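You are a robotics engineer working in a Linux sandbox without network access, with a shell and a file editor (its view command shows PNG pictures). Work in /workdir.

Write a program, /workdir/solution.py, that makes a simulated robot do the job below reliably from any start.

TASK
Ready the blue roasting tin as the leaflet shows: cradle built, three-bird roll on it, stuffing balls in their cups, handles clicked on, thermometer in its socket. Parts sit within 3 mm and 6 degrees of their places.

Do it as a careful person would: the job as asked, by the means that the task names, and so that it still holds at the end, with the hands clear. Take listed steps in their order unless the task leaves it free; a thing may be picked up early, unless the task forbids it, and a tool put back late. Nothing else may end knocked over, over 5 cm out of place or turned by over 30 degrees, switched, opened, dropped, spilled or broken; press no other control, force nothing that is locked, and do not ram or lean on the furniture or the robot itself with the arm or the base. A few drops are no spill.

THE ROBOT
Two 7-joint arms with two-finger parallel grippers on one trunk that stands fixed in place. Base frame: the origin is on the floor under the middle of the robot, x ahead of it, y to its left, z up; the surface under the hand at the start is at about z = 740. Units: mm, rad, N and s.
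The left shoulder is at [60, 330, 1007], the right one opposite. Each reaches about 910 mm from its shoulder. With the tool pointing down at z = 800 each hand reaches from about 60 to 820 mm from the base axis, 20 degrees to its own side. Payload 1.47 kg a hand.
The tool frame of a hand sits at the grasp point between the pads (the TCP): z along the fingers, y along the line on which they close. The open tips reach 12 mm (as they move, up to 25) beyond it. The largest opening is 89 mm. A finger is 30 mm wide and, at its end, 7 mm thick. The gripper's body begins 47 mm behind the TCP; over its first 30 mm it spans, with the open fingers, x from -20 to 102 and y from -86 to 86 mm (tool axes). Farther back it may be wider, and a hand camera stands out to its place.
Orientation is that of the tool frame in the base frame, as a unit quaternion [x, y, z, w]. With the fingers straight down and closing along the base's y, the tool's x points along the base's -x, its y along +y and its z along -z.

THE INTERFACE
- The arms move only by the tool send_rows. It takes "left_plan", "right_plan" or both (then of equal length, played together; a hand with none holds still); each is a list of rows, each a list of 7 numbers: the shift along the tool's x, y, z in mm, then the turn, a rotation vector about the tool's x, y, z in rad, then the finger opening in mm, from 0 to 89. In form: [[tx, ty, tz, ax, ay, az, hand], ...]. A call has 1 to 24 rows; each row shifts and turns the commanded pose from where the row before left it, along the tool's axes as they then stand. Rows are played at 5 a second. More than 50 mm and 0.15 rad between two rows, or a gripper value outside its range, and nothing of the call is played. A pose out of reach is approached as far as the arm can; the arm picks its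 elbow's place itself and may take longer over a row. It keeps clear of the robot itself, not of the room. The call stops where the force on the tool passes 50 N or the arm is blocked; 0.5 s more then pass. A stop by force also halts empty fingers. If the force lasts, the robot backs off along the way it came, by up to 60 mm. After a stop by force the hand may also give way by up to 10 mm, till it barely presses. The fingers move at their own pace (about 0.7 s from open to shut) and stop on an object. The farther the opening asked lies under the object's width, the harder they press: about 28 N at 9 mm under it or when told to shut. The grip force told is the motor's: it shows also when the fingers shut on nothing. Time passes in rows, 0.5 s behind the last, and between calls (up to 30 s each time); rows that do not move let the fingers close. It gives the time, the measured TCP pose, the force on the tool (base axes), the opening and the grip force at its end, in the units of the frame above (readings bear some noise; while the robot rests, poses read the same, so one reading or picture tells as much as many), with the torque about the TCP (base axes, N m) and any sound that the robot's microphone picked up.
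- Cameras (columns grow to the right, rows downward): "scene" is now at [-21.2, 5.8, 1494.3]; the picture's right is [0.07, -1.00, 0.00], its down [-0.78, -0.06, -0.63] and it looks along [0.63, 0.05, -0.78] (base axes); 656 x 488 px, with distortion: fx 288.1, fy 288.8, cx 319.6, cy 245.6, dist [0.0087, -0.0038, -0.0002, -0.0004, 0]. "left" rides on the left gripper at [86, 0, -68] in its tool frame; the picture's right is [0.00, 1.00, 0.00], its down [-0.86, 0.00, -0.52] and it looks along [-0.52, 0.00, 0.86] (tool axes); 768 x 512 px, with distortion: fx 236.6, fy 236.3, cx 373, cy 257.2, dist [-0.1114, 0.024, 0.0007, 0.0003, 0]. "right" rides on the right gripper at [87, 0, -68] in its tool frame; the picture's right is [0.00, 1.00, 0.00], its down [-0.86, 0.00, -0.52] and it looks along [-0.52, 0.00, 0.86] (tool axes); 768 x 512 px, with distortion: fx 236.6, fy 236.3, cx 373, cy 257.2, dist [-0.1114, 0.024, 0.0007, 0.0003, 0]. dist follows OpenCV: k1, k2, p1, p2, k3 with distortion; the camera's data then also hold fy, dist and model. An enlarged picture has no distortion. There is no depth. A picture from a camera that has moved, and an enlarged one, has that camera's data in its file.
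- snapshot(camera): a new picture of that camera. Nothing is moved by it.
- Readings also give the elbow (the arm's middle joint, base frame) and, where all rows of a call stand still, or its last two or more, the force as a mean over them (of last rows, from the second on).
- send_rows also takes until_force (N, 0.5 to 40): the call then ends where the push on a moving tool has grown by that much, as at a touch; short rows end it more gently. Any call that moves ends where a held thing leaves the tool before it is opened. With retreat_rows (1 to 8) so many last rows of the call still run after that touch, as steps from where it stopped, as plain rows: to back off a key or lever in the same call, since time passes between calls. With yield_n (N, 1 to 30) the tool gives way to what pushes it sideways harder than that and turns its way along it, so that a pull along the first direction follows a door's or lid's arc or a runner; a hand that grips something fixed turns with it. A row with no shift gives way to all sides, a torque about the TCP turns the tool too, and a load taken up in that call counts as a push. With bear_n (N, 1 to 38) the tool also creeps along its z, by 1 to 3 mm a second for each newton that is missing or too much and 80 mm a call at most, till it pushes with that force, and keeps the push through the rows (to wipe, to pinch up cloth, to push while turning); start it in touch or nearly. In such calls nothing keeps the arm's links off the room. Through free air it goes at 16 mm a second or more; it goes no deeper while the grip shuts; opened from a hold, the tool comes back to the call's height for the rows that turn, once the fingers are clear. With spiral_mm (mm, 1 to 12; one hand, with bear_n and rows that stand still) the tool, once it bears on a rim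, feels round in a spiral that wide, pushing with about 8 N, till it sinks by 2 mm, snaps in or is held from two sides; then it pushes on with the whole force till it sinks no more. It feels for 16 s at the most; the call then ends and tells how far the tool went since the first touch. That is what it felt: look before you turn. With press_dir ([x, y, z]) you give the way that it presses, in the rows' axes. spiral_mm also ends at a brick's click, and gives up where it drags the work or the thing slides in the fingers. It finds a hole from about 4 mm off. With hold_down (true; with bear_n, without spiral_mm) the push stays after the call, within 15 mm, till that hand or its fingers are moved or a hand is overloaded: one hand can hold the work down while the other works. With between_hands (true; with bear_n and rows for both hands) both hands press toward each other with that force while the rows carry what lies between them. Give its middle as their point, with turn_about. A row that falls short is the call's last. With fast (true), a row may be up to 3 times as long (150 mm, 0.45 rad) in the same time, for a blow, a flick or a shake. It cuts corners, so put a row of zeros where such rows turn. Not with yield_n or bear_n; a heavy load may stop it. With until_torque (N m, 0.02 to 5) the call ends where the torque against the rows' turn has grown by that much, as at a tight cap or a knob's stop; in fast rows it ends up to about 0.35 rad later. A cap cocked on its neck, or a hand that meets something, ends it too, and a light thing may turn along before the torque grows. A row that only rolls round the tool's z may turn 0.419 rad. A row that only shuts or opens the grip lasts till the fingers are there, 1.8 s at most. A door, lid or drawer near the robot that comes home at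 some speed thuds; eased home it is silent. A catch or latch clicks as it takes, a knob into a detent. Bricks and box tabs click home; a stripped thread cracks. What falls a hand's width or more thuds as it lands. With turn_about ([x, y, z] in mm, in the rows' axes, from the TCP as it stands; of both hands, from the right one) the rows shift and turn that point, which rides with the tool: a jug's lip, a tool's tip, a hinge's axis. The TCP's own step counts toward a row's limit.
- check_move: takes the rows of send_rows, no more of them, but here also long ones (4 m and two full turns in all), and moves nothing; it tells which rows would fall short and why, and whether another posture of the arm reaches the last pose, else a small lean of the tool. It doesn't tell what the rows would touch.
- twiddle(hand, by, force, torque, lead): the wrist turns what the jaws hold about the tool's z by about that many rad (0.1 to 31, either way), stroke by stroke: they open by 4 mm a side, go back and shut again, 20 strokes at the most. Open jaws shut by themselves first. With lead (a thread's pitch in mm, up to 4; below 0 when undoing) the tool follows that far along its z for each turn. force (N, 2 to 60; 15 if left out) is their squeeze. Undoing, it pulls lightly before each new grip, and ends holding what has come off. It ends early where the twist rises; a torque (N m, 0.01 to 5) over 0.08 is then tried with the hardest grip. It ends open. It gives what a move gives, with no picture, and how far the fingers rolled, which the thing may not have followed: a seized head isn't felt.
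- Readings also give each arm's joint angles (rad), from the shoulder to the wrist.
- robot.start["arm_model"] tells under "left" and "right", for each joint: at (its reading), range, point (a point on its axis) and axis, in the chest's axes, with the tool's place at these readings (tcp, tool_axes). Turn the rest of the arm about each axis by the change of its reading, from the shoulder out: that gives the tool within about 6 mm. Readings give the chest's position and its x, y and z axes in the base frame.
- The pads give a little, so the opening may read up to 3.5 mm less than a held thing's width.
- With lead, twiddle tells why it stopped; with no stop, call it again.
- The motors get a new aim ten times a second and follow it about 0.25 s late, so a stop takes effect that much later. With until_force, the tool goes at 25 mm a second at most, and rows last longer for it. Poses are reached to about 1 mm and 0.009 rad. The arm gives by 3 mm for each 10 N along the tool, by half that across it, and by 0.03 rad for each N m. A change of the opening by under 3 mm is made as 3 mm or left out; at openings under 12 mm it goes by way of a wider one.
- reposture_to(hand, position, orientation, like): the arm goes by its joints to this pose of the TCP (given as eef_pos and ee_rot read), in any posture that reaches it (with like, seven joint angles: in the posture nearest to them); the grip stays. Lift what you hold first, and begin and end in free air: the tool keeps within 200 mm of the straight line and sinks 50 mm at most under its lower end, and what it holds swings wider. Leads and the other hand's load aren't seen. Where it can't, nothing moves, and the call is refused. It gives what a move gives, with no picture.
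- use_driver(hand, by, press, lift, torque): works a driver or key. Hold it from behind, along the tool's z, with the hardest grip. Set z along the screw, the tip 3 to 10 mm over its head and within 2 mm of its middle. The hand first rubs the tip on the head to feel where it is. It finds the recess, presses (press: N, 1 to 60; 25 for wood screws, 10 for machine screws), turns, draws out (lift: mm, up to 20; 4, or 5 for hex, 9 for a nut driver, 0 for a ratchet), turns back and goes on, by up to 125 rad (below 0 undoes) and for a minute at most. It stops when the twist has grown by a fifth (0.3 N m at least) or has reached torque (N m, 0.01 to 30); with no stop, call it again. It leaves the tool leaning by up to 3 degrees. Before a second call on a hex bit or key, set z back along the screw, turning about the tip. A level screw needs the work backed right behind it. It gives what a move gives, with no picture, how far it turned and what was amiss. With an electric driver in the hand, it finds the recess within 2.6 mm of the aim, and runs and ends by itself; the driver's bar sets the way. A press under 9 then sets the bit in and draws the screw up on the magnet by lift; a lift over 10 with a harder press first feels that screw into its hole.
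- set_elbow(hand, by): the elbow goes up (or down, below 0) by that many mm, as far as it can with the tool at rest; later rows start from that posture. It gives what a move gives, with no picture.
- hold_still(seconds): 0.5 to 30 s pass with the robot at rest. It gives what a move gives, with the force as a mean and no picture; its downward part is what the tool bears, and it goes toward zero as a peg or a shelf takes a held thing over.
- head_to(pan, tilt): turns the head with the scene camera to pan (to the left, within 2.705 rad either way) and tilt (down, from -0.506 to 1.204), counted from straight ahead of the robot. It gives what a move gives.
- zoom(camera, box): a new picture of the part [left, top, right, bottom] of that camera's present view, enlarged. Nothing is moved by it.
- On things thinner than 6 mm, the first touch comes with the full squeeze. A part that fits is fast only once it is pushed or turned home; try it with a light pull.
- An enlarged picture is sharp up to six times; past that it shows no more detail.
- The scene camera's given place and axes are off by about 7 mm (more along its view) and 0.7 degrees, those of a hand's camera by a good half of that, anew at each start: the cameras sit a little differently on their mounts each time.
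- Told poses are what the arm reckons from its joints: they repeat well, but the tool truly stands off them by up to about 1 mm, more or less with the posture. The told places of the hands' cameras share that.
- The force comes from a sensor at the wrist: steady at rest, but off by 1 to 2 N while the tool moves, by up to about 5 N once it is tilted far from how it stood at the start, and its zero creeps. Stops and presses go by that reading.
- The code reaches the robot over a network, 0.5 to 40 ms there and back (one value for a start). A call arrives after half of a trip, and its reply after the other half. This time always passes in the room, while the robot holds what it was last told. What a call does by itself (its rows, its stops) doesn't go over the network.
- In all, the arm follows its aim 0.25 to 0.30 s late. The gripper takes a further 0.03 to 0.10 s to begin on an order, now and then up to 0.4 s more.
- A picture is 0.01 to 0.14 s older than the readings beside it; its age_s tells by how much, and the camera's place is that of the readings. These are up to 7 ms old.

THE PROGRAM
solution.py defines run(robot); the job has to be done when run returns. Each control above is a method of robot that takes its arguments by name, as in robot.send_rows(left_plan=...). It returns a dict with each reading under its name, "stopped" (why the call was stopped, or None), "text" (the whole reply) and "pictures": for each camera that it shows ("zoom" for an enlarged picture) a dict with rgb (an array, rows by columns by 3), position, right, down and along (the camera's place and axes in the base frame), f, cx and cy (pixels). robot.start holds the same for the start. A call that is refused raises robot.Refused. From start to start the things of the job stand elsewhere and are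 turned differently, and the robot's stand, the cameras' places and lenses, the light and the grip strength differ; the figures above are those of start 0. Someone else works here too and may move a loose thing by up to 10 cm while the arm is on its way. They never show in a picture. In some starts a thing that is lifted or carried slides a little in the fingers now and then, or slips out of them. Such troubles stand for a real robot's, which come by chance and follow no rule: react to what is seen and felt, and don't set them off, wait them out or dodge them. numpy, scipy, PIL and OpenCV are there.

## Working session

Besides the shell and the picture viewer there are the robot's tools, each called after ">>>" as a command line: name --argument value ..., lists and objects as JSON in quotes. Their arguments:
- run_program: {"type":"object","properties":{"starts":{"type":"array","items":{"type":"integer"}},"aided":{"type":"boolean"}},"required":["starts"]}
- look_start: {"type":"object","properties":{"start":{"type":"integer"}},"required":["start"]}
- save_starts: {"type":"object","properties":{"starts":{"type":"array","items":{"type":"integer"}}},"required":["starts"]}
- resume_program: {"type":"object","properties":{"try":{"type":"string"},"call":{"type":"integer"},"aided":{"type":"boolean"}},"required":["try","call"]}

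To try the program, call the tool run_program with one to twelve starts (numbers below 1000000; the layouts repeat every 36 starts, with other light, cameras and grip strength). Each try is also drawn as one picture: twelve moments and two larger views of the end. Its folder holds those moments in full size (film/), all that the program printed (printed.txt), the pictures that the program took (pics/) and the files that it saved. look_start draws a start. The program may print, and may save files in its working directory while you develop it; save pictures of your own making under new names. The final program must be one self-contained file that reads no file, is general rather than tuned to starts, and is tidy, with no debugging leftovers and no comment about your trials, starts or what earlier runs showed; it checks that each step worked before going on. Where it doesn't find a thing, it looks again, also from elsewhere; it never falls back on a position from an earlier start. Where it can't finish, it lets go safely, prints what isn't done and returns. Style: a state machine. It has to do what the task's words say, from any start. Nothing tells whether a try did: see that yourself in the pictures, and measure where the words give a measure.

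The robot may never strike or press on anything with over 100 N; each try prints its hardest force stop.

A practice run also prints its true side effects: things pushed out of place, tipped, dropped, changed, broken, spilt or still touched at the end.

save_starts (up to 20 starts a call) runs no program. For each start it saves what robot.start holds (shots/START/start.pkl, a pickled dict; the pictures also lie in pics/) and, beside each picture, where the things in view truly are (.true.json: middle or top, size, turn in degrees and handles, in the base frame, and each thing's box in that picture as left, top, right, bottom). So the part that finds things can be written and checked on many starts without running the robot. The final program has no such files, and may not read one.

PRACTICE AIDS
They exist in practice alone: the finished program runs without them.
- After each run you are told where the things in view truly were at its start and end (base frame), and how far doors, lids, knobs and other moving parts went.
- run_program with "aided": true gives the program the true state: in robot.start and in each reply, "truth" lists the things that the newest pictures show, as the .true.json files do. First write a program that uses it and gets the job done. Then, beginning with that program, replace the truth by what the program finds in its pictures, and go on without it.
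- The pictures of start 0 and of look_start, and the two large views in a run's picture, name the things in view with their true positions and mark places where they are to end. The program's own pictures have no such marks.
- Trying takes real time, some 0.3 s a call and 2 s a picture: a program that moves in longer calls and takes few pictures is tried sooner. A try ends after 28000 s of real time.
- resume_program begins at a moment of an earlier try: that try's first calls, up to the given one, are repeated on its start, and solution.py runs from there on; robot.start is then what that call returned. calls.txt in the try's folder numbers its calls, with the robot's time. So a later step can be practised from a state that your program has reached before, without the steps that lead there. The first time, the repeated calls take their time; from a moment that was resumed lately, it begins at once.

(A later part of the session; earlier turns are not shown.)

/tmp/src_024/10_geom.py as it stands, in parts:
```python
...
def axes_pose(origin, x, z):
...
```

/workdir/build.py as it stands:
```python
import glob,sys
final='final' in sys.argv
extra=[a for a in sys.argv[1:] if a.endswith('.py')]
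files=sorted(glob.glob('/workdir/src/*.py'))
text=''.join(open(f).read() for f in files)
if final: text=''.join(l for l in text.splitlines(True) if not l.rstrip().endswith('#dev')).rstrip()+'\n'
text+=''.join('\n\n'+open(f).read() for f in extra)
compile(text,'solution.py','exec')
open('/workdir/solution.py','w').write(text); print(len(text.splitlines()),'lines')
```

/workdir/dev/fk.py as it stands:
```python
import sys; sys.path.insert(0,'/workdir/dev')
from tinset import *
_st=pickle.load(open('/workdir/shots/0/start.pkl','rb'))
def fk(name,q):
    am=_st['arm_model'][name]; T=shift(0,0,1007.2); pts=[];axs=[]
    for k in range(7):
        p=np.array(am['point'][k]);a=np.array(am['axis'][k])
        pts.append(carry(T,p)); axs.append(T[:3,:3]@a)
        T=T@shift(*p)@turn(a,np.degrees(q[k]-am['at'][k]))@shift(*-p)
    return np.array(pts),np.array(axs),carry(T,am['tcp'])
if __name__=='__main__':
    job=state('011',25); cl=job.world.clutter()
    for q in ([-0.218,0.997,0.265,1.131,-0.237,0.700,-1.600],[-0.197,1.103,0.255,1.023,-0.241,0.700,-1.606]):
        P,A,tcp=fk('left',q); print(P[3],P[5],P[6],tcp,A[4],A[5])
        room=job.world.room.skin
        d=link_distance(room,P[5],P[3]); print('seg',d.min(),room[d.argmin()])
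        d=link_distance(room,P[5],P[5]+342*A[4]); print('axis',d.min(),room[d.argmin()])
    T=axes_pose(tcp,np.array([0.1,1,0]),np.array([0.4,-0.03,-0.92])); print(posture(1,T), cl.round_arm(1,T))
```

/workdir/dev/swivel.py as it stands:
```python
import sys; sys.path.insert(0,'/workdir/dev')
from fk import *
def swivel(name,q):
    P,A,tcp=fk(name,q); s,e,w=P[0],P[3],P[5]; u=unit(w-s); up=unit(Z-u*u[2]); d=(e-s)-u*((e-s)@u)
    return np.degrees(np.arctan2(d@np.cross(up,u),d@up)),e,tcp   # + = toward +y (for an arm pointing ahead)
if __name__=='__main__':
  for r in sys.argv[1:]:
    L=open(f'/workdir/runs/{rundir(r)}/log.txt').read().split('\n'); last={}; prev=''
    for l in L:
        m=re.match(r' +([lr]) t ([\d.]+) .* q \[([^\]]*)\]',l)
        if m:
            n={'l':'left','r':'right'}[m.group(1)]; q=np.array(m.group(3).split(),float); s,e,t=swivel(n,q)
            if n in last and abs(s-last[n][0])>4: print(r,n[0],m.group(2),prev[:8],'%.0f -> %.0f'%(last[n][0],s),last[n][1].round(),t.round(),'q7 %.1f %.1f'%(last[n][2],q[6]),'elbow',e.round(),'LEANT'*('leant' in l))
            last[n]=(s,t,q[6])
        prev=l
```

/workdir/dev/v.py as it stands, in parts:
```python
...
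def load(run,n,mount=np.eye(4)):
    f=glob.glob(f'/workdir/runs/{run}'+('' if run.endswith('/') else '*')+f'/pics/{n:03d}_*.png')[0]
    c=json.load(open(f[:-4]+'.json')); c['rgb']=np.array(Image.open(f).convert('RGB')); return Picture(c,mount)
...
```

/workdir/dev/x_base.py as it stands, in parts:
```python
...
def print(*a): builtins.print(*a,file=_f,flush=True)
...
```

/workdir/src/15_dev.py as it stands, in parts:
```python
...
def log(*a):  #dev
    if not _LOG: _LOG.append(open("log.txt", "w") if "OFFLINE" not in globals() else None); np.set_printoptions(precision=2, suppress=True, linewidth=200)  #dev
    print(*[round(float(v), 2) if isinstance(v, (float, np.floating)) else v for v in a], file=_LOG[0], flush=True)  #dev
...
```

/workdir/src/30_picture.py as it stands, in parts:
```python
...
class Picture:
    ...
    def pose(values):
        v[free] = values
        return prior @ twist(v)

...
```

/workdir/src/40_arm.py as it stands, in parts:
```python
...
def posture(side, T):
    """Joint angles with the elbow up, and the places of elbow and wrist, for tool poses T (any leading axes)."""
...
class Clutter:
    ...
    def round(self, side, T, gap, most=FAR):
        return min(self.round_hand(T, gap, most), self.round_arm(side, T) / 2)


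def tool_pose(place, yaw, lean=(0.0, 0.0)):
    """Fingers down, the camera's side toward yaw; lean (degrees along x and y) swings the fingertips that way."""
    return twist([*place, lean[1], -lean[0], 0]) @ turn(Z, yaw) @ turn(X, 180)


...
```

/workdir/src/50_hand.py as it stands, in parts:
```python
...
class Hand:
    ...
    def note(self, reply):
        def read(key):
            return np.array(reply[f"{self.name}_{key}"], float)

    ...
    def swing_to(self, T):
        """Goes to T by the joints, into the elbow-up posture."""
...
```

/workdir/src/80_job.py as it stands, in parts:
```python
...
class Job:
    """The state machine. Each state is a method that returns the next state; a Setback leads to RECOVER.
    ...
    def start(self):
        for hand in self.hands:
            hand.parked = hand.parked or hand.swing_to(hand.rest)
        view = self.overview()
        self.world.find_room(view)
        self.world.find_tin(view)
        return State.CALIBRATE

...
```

```bash
cd /workdir; cat > /tmp/elb.py <<'EOF'
import sys; sys.path.insert(0,'/workdir/dev')
from swivel import *
rows=[]
for d in sorted(glob.glob('/workdir/runs/02[4-7]_*')):
    r=d.split('/')[-1]; L=open(d+'/log.txt').read().split('\n'); wall=None; st=''; lastq=None
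    for i,l in enumerate(L):
        if l.startswith('== '): st=l[3:]
        m=re.match(r'room \(([-\d.]+) ([-\d.]+)',l)
        if m: wall=(float(m.group(1)),float(m.group(2)))
        m=re.match(r' +l t ([\d.]+) .* q \[([^\]]*)\]',l)
        if m and wall:
            q=np.array(m.group(2).split(),float); s,e,t=swivel('left',q)
            rows.append((wall[1]-e[1],r,i,st,wall,e.round(),t.round(),round(s),q,'leant' in l or 'blocked' in l))
rows.sort(key=lambda r:r[0])
for r in rows[:14]: print(round(r[0]),*r[1:])
print()
for r in rows:
    if r[-1]: print(round(r[0]),*r[1:])
print(Counter((r[3]) for r in rows if r[0]<130))
print(np.percentile([r[8][1] for r in rows if r[3] not in('START','SURVEY','CALIBRATE','SEARCH','FINISH')],[0,0.1,1,5]))
EOF
python3 /tmp/elb.py; grep -h "leant\|blocked" runs/026_start14/log.txt runs/026_start4/log.txt | cut -c1-500
```

```text
55 027_start12 1651 SEARCH (181.9, 506.0) [-147.  451. 1183.] [ 312.  363. 1030.] 35 [ 0.46 -1.11 -0.3   2.67 -0.47  1.38 -0.12] True
100 026_start10 230 SEARCH (185.3, 558.7) [ -24.  458. 1262.] [281. 174. 933.] 13 [ 0.9  -0.71 -0.26  2.73 -0.19  1.11 -0.83] False
101 026_start10 669 SEARCH (185.3, 558.8) [ -24.  458. 1262.] [281. 173. 933.] 13 [ 0.9  -0.71 -0.26  2.73 -0.19  1.11 -0.83] False
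102 026_start12 294 SEARCH (185.2, 509.3) [   4.  407. 1289.] [324. 150. 933.] 7 [ 0.83 -0.5  -0.21  2.6  -0.12  1.03 -0.92] False
110 026_start4 2577 AIM (173.5, 525.6) [ 296.  416. 1167.] [707. 228. 837.] 20 [-0.45  0.84  0.47  1.51  0.76  0.95 -2.02] True
113 026_start4 2582 RECOVER (173.5, 525.6) [ 284.  413. 1185.] [707. 229. 878.] 19 [-0.46  0.77  0.48  1.51  0.75  0.99 -1.96] False
114 026_start5 1266 SEARCH (182.6, 512.4) [  25.  398. 1295.] [301.  98. 933.] 5 [ 0.97 -0.43 -0.19  2.55 -0.1   1.02 -0.94] False
122 026_start5 1296 RECOVER (182.6, 512.4) [  29.  390. 1297.] [314. 150. 879.] 5 [ 0.95 -0.4  -0.2   2.7  -0.39  0.91 -1.17] False
125 026_start5 1276 AIM (182.6, 512.4) [  30.  387. 1298.] [294. 182. 847.] 5 [ 0.91 -0.39 -0.21  2.78 -0.38  0.9  -1.2 ] False
128 026_start10 864 SEARCH (185.3, 558.8) [ -48.  430. 1266.] [278. 172. 933.] 4 [ 0.72 -0.7  -0.08  2.73 -0.06  1.1  -0.94] False
129 026_start12 295 SEARCH (185.2, 509.3) [ -14.  380. 1291.] [324. 151. 932.] 0 [ 0.59 -0.48  0.    2.6   0.    1.02 -1.02] False
132 026_start4 931 SEARCH (173.3, 525.5) [ 248.  394. 1229.] [781. 420. 994.] 13 [-0.44  0.57  0.43  1.44 -0.44  0.69 -0.77] False
135 027_start8 284 AIM (228.6, 516.2) [ 284.  382. 1196.] [696. 397. 848.] 9 [-0.28  0.71  0.25  1.39 -0.18  1.06 -1.37] False
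136 026_start5 1175 AIM (182.5, 512.3) [ -19.  377. 1290.] [279. 178. 840.] -4 [ 0.61 -0.49  0.14  2.9  -0.21  0.76 -1.26] False

55 027_start12 1651 SEARCH (181.9, 506.0) [-147.  451. 1183.] [ 312.  363. 1030.] 35 [ 0.46 -1.11 -0.3   2.67 -0.47  1.38 -0.12] True
110 026_start4 2577 AIM (173.5, 525.6) [ 296.  416. 1167.] [707. 228. 837.] 20 [-0.45  0.84  0.47  1.51  0.76  0.95 -2.02] True
Counter({'SEARCH': 7, 'AIM': 2, 'RECOVER': 2})
[-0.86 -0.86 -0.41 -0.15]
    l t 2.9 [ 455.3  371.3 1113.2] e [ 111.17  115.22 -108.6    10.92    5.96  -65.84] F [ 0.3  0.1 -0.1] M [-0.01  0.05  0.  ] gap 88.8 0.1 q [1.183 -0.646 -0.991 1.880 -0.337 1.576 -1.721] stopped (left hand): the arm was blocked (forearm on something outside); the commanded pos the left forearm leant on something, up to 46 N | stops so far: 1 | stopped (left hand): the arm was blocked (forearm on something outside); the commanded pose is now the measured one
    l t 1740.5 [706.61 228.48 837.49] e [ 19.83  -0.44 -10.95  -0.04  -0.17   0.45] F [-0.8 -0.5  1.9] M [0.29 0.   0.1 ] gap 50.1 0.1 q [-0.445 0.843 0.475 1.510 0.757 0.949 -2.018] stopped in row 20 (left hand): the arm was blocked; the commanded pose is now the measured the left forearm leant on something, up to 16 N | stops so far: 1
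```

```bash
cd /workdir; head -5 runs/026_start14/log.txt | cut -c1-260; cat > /tmp/elb2.py <<'EOF'
import sys; sys.path.insert(0,'/workdir/dev')
from swivel import *
for k in range(18):
    s=pickle.load(open(f'/workdir/shots/{k}/start.pkl','rb'))
    q=np.array(s['left_joint angles']); sw,e,t=swivel('left',q)
    print(k,np.round(s['left_eef_pos']),np.round(s['left_ee_rot'],2),q,np.round(s['left_elbow']),round(sw))
EOF
python3 /tmp/elb2.py; for d in runs/02[4-7]_*; do echo $d $(sed -n 1,6p $d/log.txt | grep -a " l t" | sed 's/.* l t/t/; s/ e \[.* q / q /' | cut -c1-100| tr -s ' '); done | head -40
```

```text
    l t 0.0 [ 566.7  256.3 1004.6] e 0 F [0. 0. 0.] M [0. 0. 0.] gap 88.8 0.1 q [2.080 -0.578 -1.627 1.754 -0.588 1.386 -2.578]  
    r t 0.0 [ 404.1 -225.2 1077.6] e 0 F [0. 0. 0.] M [0. 0. 0.] gap 88.8 0.0 q [1.360 -0.632 -0.766 2.094 -0.422 1.536 -2.428]  
== START
    l t 2.9 [ 455.3  371.3 1113.2] e [ 111.17  115.22 -108.6    10.92    5.96  -65.84] F [ 0.3  0.1 -0.1] M [-0.01  0.05  0.  ] gap 88.8 0.1 q [1.183 -0.646 -0.991 1.880 -0.337 1.576 -1.721] stopped (left hand): the arm was blocked (forearm on something outsid
    r t 5.8 [ 259.9 -449.7 1169.6] e [ 144.65 -224.21  -92.      0.36    0.18 -179.66] F [ 0.2  0.1 -0.1] M [-0.01  0.03 -0.01] gap 88.8 0.0 q [-0.545 -0.738 0.003 2.066 0.002 1.806 -0.539]  stops so far: 1
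0 [ 294.  507. 1122.] [0. 1. 0. 0.] [-0.8  -0.6   0.1   2.13  0.06  1.61  2.42] [ -22.  238. 1278.] -6
1 [ 405.  225. 1088.] [ 0.  1.  0. -0.] [ 1.06 -0.5  -0.58  2.08 -0.26  1.5  -2.58] [  35.  432. 1286.] 23
2 [ 428.  177. 1012.] [0. 1. 0. 0.] [ 0.68 -0.27 -0.26  2.19 -0.07  1.22 -2.68] [  45.  359. 1303.] 5
3 [ 417.  200. 1069.] [0. 1. 0. 0.] [ 0.66 -0.35 -0.26  2.09 -0.09  1.4  -2.71] [  27.  373. 1300.] 7
4 [ 442.  136. 1038.] [0. 1. 0. 0.] [ 0.81 -0.18 -0.31  2.02 -0.06  1.29 -2.62] [  69.  343. 1304.] 4
5 [ 511.  101. 1033.] [0. 1. 0. 0.] [ 0.1   0.1   0.4   1.74 -0.04  1.31 -2.64] [ 135.  303. 1294.] 3
6 [449. 207. 987.] [0. 1. 0. 0.] [ 0.59 -0.23 -0.27  2.21 -0.07  1.15 -2.78] [  54.  351. 1304.] 4
7 [ 407.  220. 1073.] [0. 1. 0. 0.] [ 1.46 -0.68 -0.82  2.09 -0.48  1.55 -2.37] [  82.  488. 1258.] 42
8 [ 377.  105. 1085.] [0. 1. 0. 0.] [ 0.76 -0.3  -0.12  2.01 -0.04  1.43 -2.49] [  37.  361. 1302.] 3
9 [ 284.  519. 1120.] [0. 1. 0. 0.] [-0.78 -0.6   0.05  2.14  0.03  1.6   2.41] [ -25.  242. 1278.] -3
10 [434. 158. 990.] [-0.  1. -0.  0.] [ 0.69 -0.21 -0.24  2.19 -0.05  1.16 -2.67] [  59.  347. 1304.] 3
11 [ 257.  548. 1111.] [-0.  1.  0.  0.] [-0.84 -0.61  0.    2.17  0.    1.58  2.31] [ -23.  238. 1278.] 0
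12 [ 427.  180. 1004.] [-0.  1.  0. -0.] [ 0.68 -0.28 -0.26  2.21 -0.07  1.2  -2.69] [  44.  360. 1303.] 5
13 [461. 186. 981.] [-0.  1.  0.  0.] [ 1.44 -0.3  -1.    2.16 -0.28  1.16 -2.57] [  96.  396. 1295.] 17
14 [ 567.  256. 1005.] [-0.  1.  0.  0.] [ 2.08 -0.58 -1.63  1.75 -0.59  1.39 -2.58] [ 185.  447. 1251.] 39
15 [ 278.  527. 1051.] [0. 1. 0. 0.] [-0.84 -0.64  0.07  2.36  0.04  1.42  2.35] [ -26.  228. 1273.] -4
16 [ 374.  272. 1075.] [-0.  1.  0.  0.] [ 1.4  -0.9  -0.75  2.19 -0.56  1.68 -2.34] [  59.  538. 1220.] 56
17 [ 414.  207. 1026.] [-0.  1. -0.  0.] [ 0.66 -0.37 -0.28  2.23 -0.1   1.27 -2.71] [  22.  378. 1298.] 8
runs/024_start0 t 0.0 [ 293.9 507.4 1121.6] e 0 F [0. 0. 0.] M [0. 0. 0.] gap 88.8 0.1 q [-0.799 -0.604 0.098 2.133 t 3.7 [ 230.2 359.9 1199.9] q [-0.157 -0.857 -0.005 2.016 -0.005 1.977 -0.168]
runs/024_start1 t 0.0 [ 404.8 224.6 1087.6] e 0 F [0. 0. 0.] M [0. 0. 0.] gap 88.7 0.1 q [1.058 -0.496 -0.576 2.075 t 3.5 [ 229.9 359.4 1199.7] q [-0.159 -0.857 -0.005 2.016 -0.005 1.979 -0.164]
runs/024_start10 t 0.0 [434.4 157.8 990.3] e 0 F [0. 0. 0.] M [0. 0. 0.] gap 88.8 0.0 q [0.686 -0.211 -0.237 2.192 -0 t 3.6 [ 230.6 359.8 1200.3] q [-0.169 -0.853 -0.002 2.014 0.000 1.981 -0.168]
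runs/024_start11 t 0.0 [ 257.4 547.8 1111.3] e 0 F [0. 0. 0.] M [0. 0. 0.] gap 88.7 0.0 q [-0.836 -0.606 0.002 2.168 t 3.6 [ 230. 360.3 1200.5] q [-0.164 -0.852 -0.003 2.012 -0.003 1.983 -0.168]
runs/024_start12 t 0.0 [ 426.7 179.9 1004.1] e 0 F [0. 0. 0.] M [0. 0. 0.] gap 88.8 0.0 q [0.675 -0.276 -0.257 2.210 t 3.6 [ 229.8 359.6 1200.1] q [-0.162 -0.859 -0.003 2.016 -0.003 1.979 -0.168]
runs/024_start13 t 0.0 [460.8 186. 981.2] e 0 F [0. 0. 0.] M [0. 0. 0.] gap 88.8 0.0 q [1.442 -0.304 -1.004 2.157 -0 t 3.5 [ 229.8 359.7 1200.3] q [-0.162 -0.853 -0.003 2.012 -0.005 1.983 -0.166]
runs/024_start2 t 0.0 [ 427.8 176.8 1011.7] e 0 F [0. 0. 0.] M [0. 0. 0.] gap 88.9 0.0 q [0.679 -0.274 -0.255 2.185 t 3.6 [ 229.4 359.7 1200.4] q [-0.173 -0.857 0.000 2.014 0.000 1.981 -0.169]
runs/024_start4 t 0.0 [ 442.5 136.4 1038.4] e 0 F [0. 0. 0.] M [0. 0. 0.] gap 88.8 0.0 q [0.806 -0.180 -0.309 2.019 t 3.5 [ 229.9 360.4 1200.3] q [-0.175 -0.857 -0.002 2.016 -0.002 1.979 -0.175]
runs/024_start6 t 0.0 [448.7 207. 987.4] e 0 F [0. 0. 0.] M [0. 0. 0.] gap 88.8 0.1 q [0.593 -0.227 -0.265 2.213 -0 t 3.7 [ 229.9 360. 1200.2] q [-0.169 -0.857 -0.002 2.016 -0.003 1.979 -0.171]
runs/024_start7 t 0.0 [ 407. 220.3 1073.2] e 0 F [0. 0. 0.] M [0. 0. 0.] gap 88.8 0.1 q [1.464 -0.675 -0.824 2.091 t 3.3 [ 230.4 359.6 1200.1] q [-0.166 -0.852 0.000 2.012 -0.003 1.983 -0.166]
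runs/024_start8 t 0.0 [ 377.2 105. 1084.8] e 0 F [0. 0. 0.] M [0. 0. 0.] gap 88.8 0.1 q [0.763 -0.304 -0.122 2.011 t 3.4 [ 230. 359.9 1199.7] q [-0.173 -0.853 0.000 2.014 -0.002 1.983 -0.169]
runs/024_start9 t 0.0 [ 284.1 519.4 1120.4] e 0 F [0. 0. 0.] M [0. 0. 0.] gap 88.7 0.0 q [-0.778 -0.600 0.051 2.138 t 3.7 [ 230.5 359.8 1200.5] q [-0.164 -0.853 -0.003 2.014 -0.003 1.979 -0.164]
runs/025_start7 t 0.0 [ 407. 220.3 1073.2] e 0 F [0. 0. 0.] M [0. 0. 0.] gap 88.8 0.1 q [1.464 -0.675 -0.824 2.091 t 3.3 [ 229.6 359.9 1200.1] q [-0.164 -0.853 -0.005 2.012 -0.003 1.984 -0.166] t 8.4 [480.1 279.9 939.6] q [0.101 -0.122 0.017 2.258 0.002 1.007 0.117]
runs/026_start0 t 0.0 [ 293.9 507.4 1121.6] e 0 F [0. 0. 0.] M [0. 0. 0.] gap 88.8 0.1 q [-0.799 -0.604 0.098 2.133 t 3.7 [ 230.2 360.1 1200. ] q [-0.159 -0.853 -0.009 2.014 -0.003 1.981 -0.166]
runs/026_start10 t 0.0 [434.4 157.8 990.3] e 0 F [0. 0. 0.] M [0. 0. 0.] gap 88.8 0.0 q [0.686 -0.211 -0.237 2.192 -0 t 3.6 [ 230.6 359.8 1200.3] q [-0.169 -0.853 -0.002 2.014 0.000 1.981 -0.168]
runs/026_start11 t 0.0 [ 257.4 547.8 1111.3] e 0 F [0. 0. 0.] M [0. 0. 0.] gap 88.7 0.0 q [-0.836 -0.606 0.002 2.168 t 3.6 [ 230. 360.2 1199.9] q [-0.164 -0.853 -0.002 2.014 -0.005 1.983 -0.166]
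runs/026_start12 t 0.0 [ 426.7 179.9 1004.1] e 0 F [0. 0. 0.] M [0. 0. 0.] gap 88.8 0.0 q [0.675 -0.276 -0.257 2.210 t 3.6 [ 230.1 360.4 1200.2] q [-0.168 -0.859 -0.003 2.016 -0.002 1.977 -0.169]
runs/026_start13 t 0.0 [460.8 186. 981.2] e 0 F [0. 0. 0.] M [0. 0. 0.] gap 88.8 0.0 q [1.442 -0.304 -1.004 2.157 -0 t 3.5 [ 229.9 360. 1199.8] q [-0.166 -0.855 -0.003 2.016 -0.003 1.981 -0.171]
runs/026_start14 t 0.0 [ 566.7 256.3 1004.6] e 0 F [0. 0. 0.] M [0. 0. 0.] gap 88.8 0.1 q [2.080 -0.578 -1.627 1.754 t 2.9 [ 455.3 371.3 1113.2] q [1.183 -0.646 -0.991 1.880 -0.337 1.576 -1.721] stopped (left hand):
runs/026_start15 t 0.0 [ 277.7 527.4 1051.2] e 0 F [0. 0. 0.] M [0. 0. 0.] gap 88.8 0.0 q [-0.840 -0.641 0.075 2.361 t 3.6 [ 229.5 359.8 1200.1] q [-0.162 -0.859 -0.002 2.018 -0.005 1.979 -0.168]
runs/026_start2 t 0.0 [ 427.8 176.8 1011.7] e 0 F [0. 0. 0.] M [0. 0. 0.] gap 88.9 0.0 q [0.679 -0.274 -0.255 2.185 t 3.6 [ 229.9 360.5 1199.9] q [-0.176 -0.855 0.000 2.016 0.000 1.979 -0.180]
runs/026_start3 t 0.0 [ 417. 200.4 1068.7] e 0 F [0. 0. 0.] M [0. 0. 0.] gap 88.9 0.1 q [0.663 -0.349 -0.260 2.086 t 3.6 [ 229.7 359.7 1200.2] q [-0.171 -0.853 0.002 2.014 -0.003 1.983 -0.171]
runs/026_start4 t 0.0 [ 442.5 136.4 1038.4] e 0 F [0. 0. 0.] M [0. 0. 0.] gap 88.8 0.0 q [0.806 -0.180 -0.309 2.019 t 3.5 [ 229.5 360.4 1200.1] q [-0.171 -0.859 -0.003 2.016 0.000 1.979 -0.175]
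runs/026_start5 t 0.0 [ 510.6 101. 1033. ] e 0 F [0. 0. 0.] M [0. 0. 0.] gap 88.8 0.0 q [0.096 0.098 0.396 1.742 - t 3.6 [ 229.5 359.6 1199.8] q [-0.168 -0.859 -0.005 2.018 0.000 1.979 -0.169]
runs/026_start7 t 0.0 [ 407. 220.3 1073.2] e 0 F [0. 0. 0.] M [0. 0. 0.] gap 88.8 0.1 q [1.464 -0.675 -0.824 2.091 t 3.3 [ 229.9 360. 1200. ] q [-0.161 -0.852 -0.005 2.014 -0.005 1.983 -0.166]
runs/027_start0 t 0.0 [ 293.9 507.4 1121.6] e 0 F [0. 0. 0.] M [0. 0. 0.] gap 88.8 0.1 q [-0.799 -0.604 0.098 2.133 t 3.7 [ 230.2 359.9 1199.9] q [-0.157 -0.857 -0.005 2.016 -0.005 1.977 -0.168]
runs/027_start1 t 0.0 [ 404.8 224.6 1087.6] e 0 F [0. 0. 0.] M [0. 0. 0.] gap 88.7 0.1 q [1.058 -0.496 -0.576 2.075 t 3.5 [ 229.9 360. 1199.9] q [-0.148 -0.857 -0.010 2.016 -0.007 1.979 -0.157]
runs/027_start11 t 0.0 [ 257.4 547.8 1111.3] e 0 F [0. 0. 0.] M [0. 0. 0.] gap 88.7 0.0 q [-0.836 -0.606 0.002 2.168 t 3.6 [ 230. 360.3 1200.5] q [-0.164 -0.852 -0.003 2.012 -0.003 1.983 -0.168]
runs/027_start12 t 0.0 [ 426.7 179.9 1004.1] e 0 F [0. 0. 0.] M [0. 0. 0.] gap 88.8 0.0 q [0.675 -0.276 -0.257 2.210 t 3.6 [ 229.9 360.2 1200.1] q [-0.173 -0.857 -0.003 2.016 0.002 1.979 -0.173]
runs/027_start15 t 0.0 [ 277.7 527.4 1051.2] e 0 F [0. 0. 0.] M [0. 0. 0.] gap 88.8 0.0 q [-0.840 -0.641 0.075 2.361 t 3.6 [ 230.1 360.3 1199.9] q [-0.161 -0.853 -0.003 2.014 -0.007 1.983 -0.168]
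runs/027_start16 t 0.0 [ 374. 272.5 1074.9] e 0 F [0. 0. 0.] M [0. 0. 0.] gap 88.7 0.1 q [1.396 -0.895 -0.749 2.185 t 3.2 [ 230.1 360. 1200. ] q [-0.162 -0.853 -0.002 2.014 -0.005 1.981 -0.164]
runs/027_start17 t 0.0 [ 413.6 207.1 1025.7] e 0 F [0. 0. 0.] M [0. 0. 0.] gap 88.8 0.0 q [0.661 -0.370 -0.281 2.225 t 3.6 [ 230. 360.3 1200.3] q [-0.187 -0.855 0.003 2.014 0.003 1.981 -0.182]
runs/027_start2 t 0.0 [ 427.8 176.8 1011.7] e 0 F [0. 0. 0.] M [0. 0. 0.] gap 88.9 0.0 q [0.679 -0.274 -0.255 2.185 t 3.6 [ 229.4 359.7 1200.4] q [-0.173 -0.857 0.000 2.014 0.000 1.981 -0.169]
runs/027_start5 t 0.0 [ 510.6 101. 1033. ] e 0 F [0. 0. 0.] M [0. 0. 0.] gap 88.8 0.0 q [0.096 0.098 0.396 1.742 - t 3.6 [ 229.7 359.9 1200. ] q [-0.168 -0.855 -0.002 2.014 -0.002 1.983 -0.168]
runs/027_start6 t 0.0 [448.7 207. 987.4] e 0 F [0. 0. 0.] M [0. 0. 0.] gap 88.8 0.1 q [0.593 -0.227 -0.265 2.213 -0 t 3.7 [ 230.1 360. 1200.3] q [-0.166 -0.852 -0.005 2.012 0.000 1.983 -0.169]
runs/027_start8 t 0.0 [ 377.2 105. 1084.8] e 0 F [0. 0. 0.] M [0. 0. 0.] gap 88.8 0.1 q [0.763 -0.304 -0.122 2.011 t 3.4 [ 230. 359.9 1199.7] q [-0.173 -0.853 0.000 2.014 -0.002 1.983 -0.169]
runs/027_start9 t 0.0 [ 284.1 519.4 1120.4] e 0 F [0. 0. 0.] M [0. 0. 0.] gap 88.7 0.0 q [-0.778 -0.600 0.051 2.138 t 3.7 [ 230.5 359.8 1200.5] q [-0.164 -0.853 -0.003 2.014 -0.003 1.979 -0.164]
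```

```bash
cd /workdir; cat > /tmp/elb3.py <<'EOF'
import sys; sys.path.insert(0,'/workdir/dev')
from swivel import *
print(_st if 0 else np.array(pickle.load(open('/workdir/shots/0/start.pkl','rb'))['arm_model']['left']['range']))
D=[]
for d in sorted(glob.glob('/workdir/runs/02[67]_*')):
    r=d.split('/')[-1]; L=open(d+'/log.txt').read().split('\n'); last=None; prev=''
    for i,l in enumerate(L):
        m=re.match(r' +l t ([\d.]+) .* q \[([^\]]*)\]',l)
        if m:
            q=np.array(m.group(2).split(),float); s,e,t=swivel('left',q)
            P,A,tcp=fk('left',q); z=A[6]*np.sign(A[6]@(tcp-P[6]))
            yaw=np.degrees(q[6]-q[0]-q[2]*np.cos(q[1])+q[4]*np.cos(q[5]))
            if last is not None and prev.startswith('play') and (abs(s-last[0])>3 or abs(yaw-last[2])>30): D.append((s-last[0],yaw-last[2],np.linalg.norm(t-last[1]),last[0],(q[1]+last[3][1])/2,(q[5]+last[3][5])/2))
            last=(s,t,yaw,q)
        prev=l
D=np.array(D); print(len(D))
for lo,hi in ((0,15),(15,30),(30,50),(50,80),(80,120),(120,400)):
    k=(abs(D[:,1])>=lo)&(abs(D[:,1])<hi); print(lo,hi,k.sum(),np.percentile(abs(D[k,0]),[50,90,99,100]).round())
for r in D[np.argsort(-abs(D[:,0]))[:25]]: print(r.round(1))
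EOF
python3 /tmp/elb3.py
```

```text
[[-3.05  3.05]
 [-2.02  2.06]
 [-3.05  3.05]
 [-0.05  3.16]
 [-3.05  3.05]
 [-1.66  3.11]
 [-3.05  3.05]]
1234
0 15 159 [ 5.  9. 23. 24.]
15 30 51 [ 6. 11. 23. 26.]
30 50 94 [ 4. 11. 21. 31.]
50 80 478 [ 4.  9. 21. 38.]
80 120 280 [ 9. 15. 25. 30.]
120 400 172 [11. 20. 30. 39.]
[-39.4 120.6 197.5  45.9  -0.4   1.3]
[ 38.4 -77.5 116.3   1.    0.9   1.1]
[  36.3 -120.2   46.1   -1.5   -1.1    1.2]
[-32.2  76.6 434.   -8.4   0.8   1. ]
[-31.1  30.8 207.5  34.8  -0.6   1.2]
[ 29.9 -65.  101.7  -4.7  -0.9   1.3]
[ 29.8 -80.2 115.6   4.3   0.7   1.2]
[  28.9 -102.1  179.4    2.9    0.6    0.8]
[-27.4 130.7 284.8   8.4  -0.2   1.1]
[-27.1 130.4 285.    7.6  -0.2   1.1]
[-26.9  82.2 519.5   8.    0.8   1.3]
[ 26.3  64.6 461.8 -14.5   0.    0.9]
[-26.  -24.2 177.5   0.4   1.    1.2]
[ 25.3 -65.3 129.6  -5.   -0.7   1.3]
[ 24.8 -83.5 321.4  -9.5   0.9   0.8]
[-24.6 168.3 351.7  19.9   0.8   1.1]
[-24.5 168.2 319.3  14.5   0.7   1.3]
[ 24.2  12.8 191.4 -17.9   0.2   1.1]
[-23.8 169.6 323.2  17.6   0.8   1. ]
[-23.7 167.3 329.4  20.4   0.7   1. ]
[ 23.6  -3.7 202.5 -16.    0.3   1.3]
[-23.2 131.  287.   16.8   0.2   1.1]
[-23.1 134.6 290.6  10.4  -0.1   1.1]
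[-22.9 129.9 284.   12.   -0.    1.1]
[-22.2 -11.6 317.4  11.6   0.1   0.9]
```

```bash
cd /workdir; for k in $(seq 0 17); do d=$(ls -d runs/02[4-7]_start$k 2>/dev/null | tail -1); echo "$k $d | $(grep -a -m1 'found stand' $d/log.txt | cut -c14-30) | $(grep -a -m1 '^thermometer corners' $d/log.txt | cut -c20-) | $(grep -a -m1 'found thermometer' $d/log.txt | cut -c20-) | $(grep -a -m1 '^strays thermometer' $d/log.txt | cut -c20-100)"; done
```

```text
0 runs/027_start0 |  (835.0 -39.3 740 |  [0.41, 0.3, 0.25, 0.2, 0.24] |  (829.7 99.6 759.4 yaw 90.0 z 0.009 1.000 0.000) | [('(775.4 121.6 752.7 yaw -6.8 z 0.994 -0.105 0.028)', 0.37), ('(774.5 97.3 751.3
1 runs/027_start1 |  (734.9 59.9 740. |  [0.36, 0.3, 0.18, 0.28, 0.16] |  (919.5 -363.6 760.6 yaw -105.0 z -0.250 -0.932 0.264) | [('(749.5 12.1 759.4 yaw -109.2 z 0.559 0.829 -0.028)', 0.62), ('(749.5 12.1 759.
2 runs/027_start2 |  (735.2 -40.2 740 |  [0.27, 0.28, 0.26, 0.29, 0.26] |  (781.0 314.2 761.0 yaw -60.0 z 0.496 -0.827 0.264) | [('(707.4 -6.6 759.1 yaw -6.7 z -0.994 0.102 -0.027)', 0.63), ('(677.6 135.1 737.
3 runs/026_start3 |  (734.5 60.2 740. |  [0.35, 0.23, 0.22, 0.23, 0.22] |  (750.1 127.4 759.4 yaw -37.5 z 0.813 -0.582 0.000) | [('(750.5 128.6 759.2 yaw 133.0 z 0.830 -0.557 -0.034)', 0.58), ('(750.4 128.6 75
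4 runs/026_start4 |  (740.2 -41.6 740 |  [0.46, 0.47, 0.44, 0.46, 0.39] |  (609.4 -115.8 760.6 yaw -90.0 z -0.016 -0.964 0.264) | [('(682.0 -156.3 750.1 yaw -175.8 z 0.986 0.013 -0.166)', 0.46), ('(667.6 -188.8 
5 runs/027_start5 |  (734.4 -39.7 740 |  [0.49, 0.37, 0.4, 0.14, 0.28] |  (742.7 129.0 759.4 yaw -7.5 z 0.997 -0.083 0.000) | [('(671.9 138.1 758.7 yaw -164.0 z -0.967 -0.160 0.196)', 0.55), ('(669.2 127.2 7
6 runs/027_start6 |  (784.9 9.4 740.0 |  [0.23, 0.16, 0.24, 0.31, 0.2] |  (508.6 -283.5 760.4 yaw -105.0 z -0.204 -0.943 0.264) | [('(753.5 -113.1 741.1 yaw 175.2 z 1.000 -0.012 -0.021)', 0.47), ('(753.4 -116.9 
7 runs/026_start7 |  (784.9 109.1 740 |  [0.44, 0.37, 0.21, 0.23, 0.21] |  (790.7 224.8 759.4 yaw 7.5 z 0.987 0.160 0.000) | [('(797.9 227.1 759.3 yaw -171.3 z 0.985 0.171 -0.027)', 0.51), ('(797.9 227.0 75
8 runs/027_start8 |  (785.0 -39.6 740 |  [0.31, 0.25, 0.3, 0.18, 0.21] |  (597.1 497.2 760.6 yaw 112.5 z -0.358 0.896 0.264) | [('(784.4 -39.7 808.9 yaw -52.5 z 0.029 0.003 1.000)', 0.6), ('(784.4 -39.7 808.9
9 runs/027_start9 |  (786.4 -39.6 740 |  [0.54, 0.26, 0.25, 0.25, 0.28] |  (836.8 -187.7 759.4 yaw 112.5 z -0.331 0.944 0.000) | [('(835.2 -187.0 760.4 yaw -73.3 z -0.315 0.948 -0.037)', 0.56), ('(725.9 -213.0 
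10 runs/026_start10 |  (733.2 12.0 740. |  [0.63, 0.38, 0.35, 0.24, 0.28] |  (694.8 254.1 760.1 yaw 172.5 z -0.957 0.118 0.264) | [('(676.2 -147.8 744.7 yaw -179.9 z 0.983 0.005 -0.183)', 0.37), ('(624.2 -126.6 
11 runs/027_start11 |  (839.2 10.0 740. |  [0.42, 0.35, 0.27, 0.3, 0.26] |  (872.1 190.6 759.4 yaw -7.5 z 0.991 -0.134 0.000) | [('(868.6 188.0 759.1 yaw -12.7 z 0.982 -0.180 0.054)', 0.6), ('(782.5 -113.4 738
12 runs/027_start12 |  (730.5 -27.5 740 |  [0.47, 0.33, 0.38, 0.32, 0.3] |  (695.1 11.0 759.4 yaw -90.0 z -0.015 -1.000 0.000) | [('(694.0 6.4 760.4 yaw -104.9 z -0.176 -0.945 0.274)', 0.7), ('(675.8 137.8 736.
13 runs/026_start13 |  (725.9 -10.2 740 |  [0.66, 0.23, 0.19, 0.37, 0.25] |  (725.7 -54.2 760.3 yaw 82.5 z 0.066 0.962 0.263) | [('(722.1 -53.4 760.2 yaw 82.5 z 0.099 0.963 0.250)', 0.61), ('(721.6 -57.3 743.0
14 runs/026_start14 |  (786.5 -37.9 740 |  [0.49, 0.37, 0.34, 0.33, 0.28] |  (759.9 44.4 759.4 yaw 150.0 z -0.851 0.526 0.000) | [('(759.7 43.3 759.3 yaw -31.1 z -0.846 0.531 -0.038)', 0.57), ('(733.1 -209.1 75
15 runs/027_start15 |  (735.3 12.1 740. |  [0.48, 0.29, 0.29, 0.24, 0.24] |  (710.4 210.9 759.4 yaw 90.0 z -0.080 0.997 0.000) | [('(664.1 185.1 743.6 yaw -179.6 z 0.966 0.014 -0.258)', 0.39), ('(701.7 180.2 75
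16 runs/027_start16 |  (793.2 60.0 740. |  [0.46, 0.38, 0.33, 0.31, 0.33] |  (636.6 41.2 760.7 yaw -75.0 z 0.257 -0.930 0.264) | [('(662.9 47.5 758.6 yaw -163.3 z 0.949 0.315 -0.024)', 0.53), ('(824.7 34.5 768.
17 runs/027_start17 |  (734.3 60.0 740. |  [0.25, 0.24, 0.27, 0.25, 0.2] |  | [('(734.3 60.4 808.5 yaw 82.5 z 0.057 0.024 0.998)', 0.63), ('(734.3 60.4 808.5 y
```

```bash
cd /workdir; cat > dev/x_elbow.py <<'EOF'
def run(robot):
    job = Job(robot)
    for hand in job.hands:
        print(hand.name, hand.joints, hand.elbow, posture(hand.side, hand.pose)[1].round())
        for by in (150, 150):
            try:
                r = robot.set_elbow(hand=hand.name, by=by); hand.note(r)
                print("  ", r["t"], hand.joints, hand.elbow, hand.pose[:3, 3], [l[:150] for l in r["text"].split("\n") if not l.startswith(("left_", "right_", "t:", "chest", "head pan"))])
            except robot.Refused as e: print("refused", e)
        print(hand.swing_to(hand.rest))
EOF
python3 build.py dev/x_elbow.py
```

```text
2319 lines
```

>>> run_program --starts '[14,16]'

```text
start 14: the program ran to its end; ended at 11 s after 6 calls; force stops 0; side effects: window handle2 is still touched; picture: runs/028_start14/film.png
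truly, at the start (base frame, mm): blue roasting tin middle [615.0, 60.0, 758.0], turned -90.0 degrees; cradle frame middle [558.0, 309.0, 791.0], turned -89.0 degrees; cradle frame middle [559.0, 261.0, 791.0], turned -89.0 degrees; cradle rod middle [659.0, 336.0, 759.0], turned -89.0 degrees; cradle rod middle [691.0, 337.0, 759.0], turned -89.0 degrees; cradle rod middle [723.0, 337.0, 759.0], turned -89.0 degrees; cradle rod middle [755.0, 338.0, 759.0], turned -89.0 degrees; cradle rod middle [787.0, 338.0, 759.0], turned -89.0 degrees; three-bird roll middle [679.0, -240.0, 772.0], turned -90.0 degrees; stuffing ball middle [535.0, -143.0, 759.0], turned -129.0 degrees; stuffing ball middle [354.0, -267.0, 755.0], turned -70.0 degrees; stuffing ball middle [350.0, -40.0, 755.0], turned -55.0 degrees; stuffing ball middle [411.0, -117.0, 755.0], turned 7.0 degrees; stuffing ball middle [414.0, 102.0, 755.0], turned 24.0 degrees; stuffing ball middle [435.0, -254.0, 755.0], turned -151.0 degrees; stuffing ball middle [615.0, -326.0, 759.0], turned 88.0 degrees
truly, at the end (base frame, mm): blue roasting tin middle [615.0, 60.0, 758.0], turned -90.0 degrees; cradle frame middle [558.0, 309.0, 791.0], turned -89.0 degrees; cradle frame middle [559.0, 261.0, 791.0], turned -89.0 degrees; cradle rod middle [659.0, 336.0, 759.0], turned -89.0 degrees; cradle rod middle [691.0, 337.0, 759.0], turned -89.0 degrees; cradle rod middle [723.0, 337.0, 759.0], turned -89.0 degrees; cradle rod middle [755.0, 338.0, 759.0], turned -89.0 degrees; cradle rod middle [787.0, 338.0, 759.0], turned -89.0 degrees; three-bird roll middle [679.0, -240.0, 772.0], turned -90.0 degrees; stuffing ball middle [535.0, -143.0, 759.0], turned -129.0 degrees; stuffing ball middle [354.0,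 -267.0, 755.0], turned -70.0 degrees; stuffing ball middle [350.0, -40.0, 755.0], turned -55.0 degrees; stuffing ball middle [411.0, -117.0, 755.0], turned 7.0 degrees; stuffing ball middle [414.0, 102.0, 755.0], turned 24.0 degrees; stuffing ball middle [435.0, -254.0, 755.0], turned -151.0 degrees; stuffing ball middle [615.0, -326.0, 759.0], turned 88.0 degrees
left [ 2.08 -0.58 -1.63  1.75 -0.59  1.39 -2.58] [ 185.1  447.1 1250.9] [ 146.  317. 1292.]
   1.3 [ 2.3  -0.24 -2.05  1.78 -0.22  1.25 -2.83] [ 157.   368.1 1286. ] [ 566.7  255.8 1004.7] ['left hand out of reach, approached as far as the arm can: row 1']
   2.2 [ 2.3  -0.24 -2.05  1.78 -0.22  1.25 -2.83] [ 155.9  368.1 1286. ] [ 566.7  256.  1004.5] ['left hand out of reach, approached as far as the arm can: row 1']
False
right [ 1.36 -0.63 -0.77  2.09 -0.42  1.54 -2.43] [  65.9 -476.9 1266.2] [  -4. -349. 1297.]
   6.3 [ 0.86 -0.45 -0.44  2.11 -0.19  1.45 -2.66] [  21.  -409.1 1291.1] [ 404.9 -224.8 1078.2] ['right hand out of reach, approached as far as the arm can: row 1', 'the left forearm leant on something, up to 18 N', 'stops so far: 1']
   7.5 [ 0.53 -0.41 -0.19  2.12 -0.07  1.43 -2.77] [   5.  -373.9 1296.1] [ 404.8 -224.9 1078. ] ['right hand out of reach, approached as far as the arm can: row 1', 'the left forearm leant on something, up to 16 N', 'stops so far: 1']
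True

start 16: the program ran to its end; ended at 11 s after 6 calls; force stops 0; side effects: none; picture: runs/028_start16/film.png
truly, at the start (base frame, mm): blue roasting tin middle [582.0, 213.0, 758.0], turned -1.0 degrees; cradle frame middle [522.0, 419.0, 791.0], turned -90.0 degrees; cradle frame middle [522.0, 371.0, 791.0], turned -90.0 degrees; cradle rod middle [655.0, 477.0, 759.0], turned -88.0 degrees; cradle rod middle [687.0, 478.0, 759.0], turned -88.0 degrees; cradle rod middle [719.0, 480.0, 759.0], turned -88.0 degrees; cradle rod middle [751.0, 481.0, 759.0], turned -88.0 degrees; cradle rod middle [783.0, 483.0, 759.0], turned -88.0 degrees; three-bird roll middle [679.0, -140.0, 772.0], turned -90.0 degrees; stuffing ball middle [767.0, -8.0, 755.0], turned -134.0 degrees; stuffing ball middle [582.0, -109.0, 759.0], turned -105.0 degrees; stuffing ball middle [537.0, -212.0, 759.0], turned -51.0 degrees; stuffing ball middle [593.0, -58.0, 759.0], turned -6.0 degrees; stuffing ball middle [791.0, -93.0, 755.0], turned 125.0 degrees; stuffing ball middle [362.0, -130.0, 755.0], turned -167.0 degrees; stuffing ball middle [409.0, 42.0, 755.0], turned -132.0 degrees
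truly, at the end (base frame, mm): blue roasting tin middle [582.0, 213.0, 758.0], turned -1.0 degrees; cradle frame middle [522.0, 419.0, 791.0], turned -90.0 degrees; cradle frame middle [522.0, 371.0, 791.0], turned -90.0 degrees; cradle rod middle [655.0, 477.0, 759.0], turned -88.0 degrees; cradle rod middle [687.0, 478.0, 759.0], turned -88.0 degrees; cradle rod middle [719.0, 480.0, 759.0], turned -88.0 degrees; cradle rod middle [751.0, 481.0, 759.0], turned -88.0 degrees; cradle rod middle [783.0, 483.0, 759.0], turned -88.0 degrees; three-bird roll middle [679.0, -140.0, 772.0], turned -90.0 degrees; stuffing ball middle [767.0, -8.0, 755.0], turned -134.0 degrees; stuffing ball middle [582.0, -109.0, 759.0], turned -105.0 degrees; stuffing ball middle [537.0, -212.0, 759.0], turned -51.0 degrees; stuffing ball middle [593.0, -58.0, 759.0], turned -6.0 degrees; stuffing ball middle [791.0, -93.0, 755.0], turned 125.0 degrees; stuffing ball middle [362.0, -130.0, 755.0], turned -167.0 degrees; stuffing ball middle [409.0, 42.0, 755.0], turned -132.0 degrees
left [ 1.4  -0.9  -0.75  2.19 -0.56  1.68 -2.34] [  58.9  538.  1220. ] [ -44.  349. 1285.]
   1.4 [ 0.74 -0.6  -0.4   2.22 -0.22  1.49 -2.72] [ -19.1  430.1 1276. ] [ 374.1  272.3 1074.6] ['left hand out of reach, approached as far as the arm can: row 1']
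   2.5 [ 0.54 -0.56 -0.26  2.23 -0.14  1.46 -2.81] [ -30.8  399.9 1282.1] [ 374.   272.3 1074.7] ['left hand out of reach, approached as far as the arm can: row 1']
True
right [ 0.27  0.06  0.27  1.83 -0.02  1.25 -2.6 ] [ 122.1 -299.2 1296.9] [ 120. -295. 1297.]
   7.0 [ 0.27  0.06  0.27  1.83 -0.02  1.25 -2.6 ] [ 122.1 -299.2 1296.9] [ 487.9  -82.  1016.9] ['right hand out of reach, approached as far as the arm can: row 1']
   7.9 [ 0.27  0.06  0.27  1.83 -0.02  1.25 -2.6 ] [ 122.1 -299.2 1296.9] [ 487.9  -81.9 1016.9] ['right hand out of reach, approached as far as the arm can: row 1']
True
```

View /workdir/runs/028_start14/film.png

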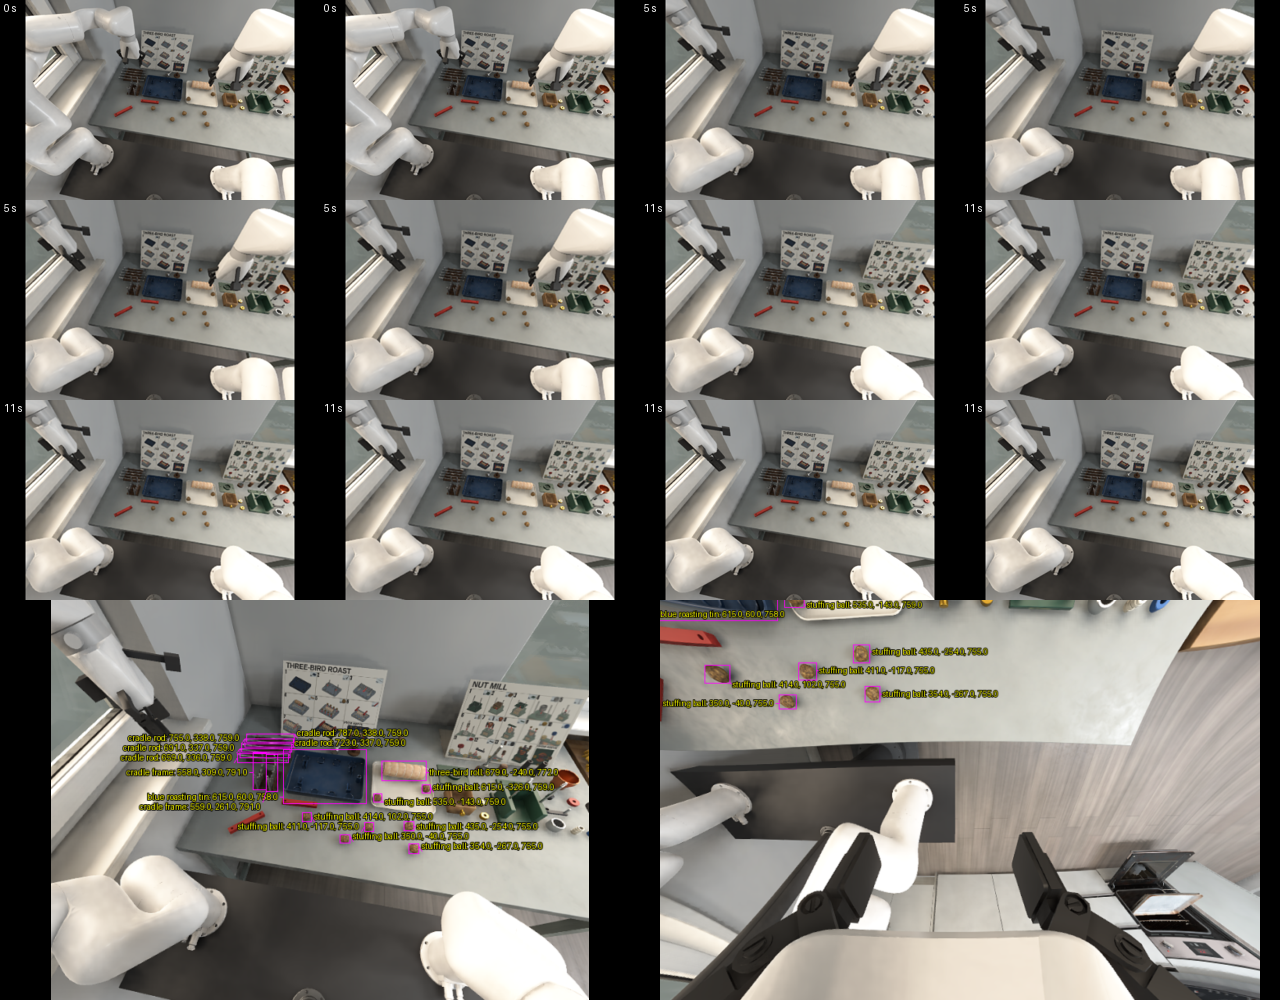

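```bash
cd /workdir; cat > dev/x_elbow.py <<'EOF'
def run(robot):
    job = Job(robot)
    left, right = job.hands
    right.swing_to(right.rest)
    print(left.swing_to(tool_pose((520, 200, 1100), 0)), left.joints)
    print(left.swing_to(tool_pose((600, 0, 1000), 0)), left.joints)
    robot.head_to(pan=1.3, tilt=0.15); robot.snapshot(camera="scene")
    for p, z in (((450, -50, 1250), (0.1, 1, 0.0)), ((650, -100, 1150), (-0.1, 1, 0.2))):
        T = axes_pose(p, -Z, z)
        print(right.swing_to(T) or right.swing_to(axes_pose(p, Z, z)), right.joints); robot.snapshot(camera="right")
EOF
python3 build.py dev/x_elbow.py
```

```text
2319 lines
```

>>> run_program --starts '[14]'

```text
start 14: the program ran to its end; ended at 15 s after 9 calls; force stops 0; side effects: none; picture: runs/029_start14/film.png
truly, at the start (base frame, mm): blue roasting tin middle [615.0, 60.0, 758.0], turned -90.0 degrees; cradle frame middle [558.0, 309.0, 791.0], turned -89.0 degrees; cradle frame middle [559.0, 261.0, 791.0], turned -89.0 degrees; cradle rod middle [659.0, 336.0, 759.0], turned -89.0 degrees; cradle rod middle [691.0, 337.0, 759.0], turned -89.0 degrees; cradle rod middle [723.0, 337.0, 759.0], turned -89.0 degrees; cradle rod middle [755.0, 338.0, 759.0], turned -89.0 degrees; cradle rod middle [787.0, 338.0, 759.0], turned -89.0 degrees; three-bird roll middle [679.0, -240.0, 772.0], turned -90.0 degrees; stuffing ball middle [535.0, -143.0, 759.0], turned -129.0 degrees; stuffing ball middle [354.0, -267.0, 755.0], turned -70.0 degrees; stuffing ball middle [350.0, -40.0, 755.0], turned -55.0 degrees; stuffing ball middle [411.0, -117.0, 755.0], turned 7.0 degrees; stuffing ball middle [414.0, 102.0, 755.0], turned 24.0 degrees; stuffing ball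 middle [435.0, -254.0, 755.0], turned -151.0 degrees; stuffing ball middle [615.0, -326.0, 759.0], turned 88.0 degrees
truly, at the end (base frame, mm): blue roasting tin middle [615.0, 60.0, 758.0], turned -90.0 degrees; cradle frame middle [558.0, 309.0, 791.0], turned -89.0 degrees; cradle frame middle [559.0, 261.0, 791.0], turned -89.0 degrees; cradle rod middle [659.0, 336.0, 759.0], turned -89.0 degrees; cradle rod middle [691.0, 337.0, 759.0], turned -89.0 degrees; cradle rod middle [723.0, 337.0, 759.0], turned -89.0 degrees; cradle rod middle [755.0, 338.0, 759.0], turned -89.0 degrees; cradle rod middle [787.0, 338.0, 759.0], turned -89.0 degrees; three-bird roll middle [679.0, -240.0, 772.0], turned -90.0 degrees; stuffing ball middle [535.0, -143.0, 759.0], turned -129.0 degrees; stuffing ball middle [350.0, -40.0, 755.0], turned -55.0 degrees; stuffing ball middle [411.0, -117.0, 755.0], turned 7.0 degrees; stuffing ball middle [414.0, 102.0, 755.0], turned 24.0 degrees; stuffing ball middle [615.0, -326.0, 759.0], turned 88.0 degrees; stuffing ball middle [883.0, -243.0, 755.0], turned 11.0 degrees; oven thermometer middle [783.0, 27.0, 760.0], turned -123.0 degrees
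True [ 0.47  0.01 -0.2   1.66  0.    1.48  0.27]
True [ 0.55  0.59  0.01  1.13 -0.01  1.42  0.56]
True [ 0.14 -0.36  0.    2.23  1.65  1.34  1.26]
True [-0.06  0.59  0.02  1.45  1.67  1.78  1.13]
```

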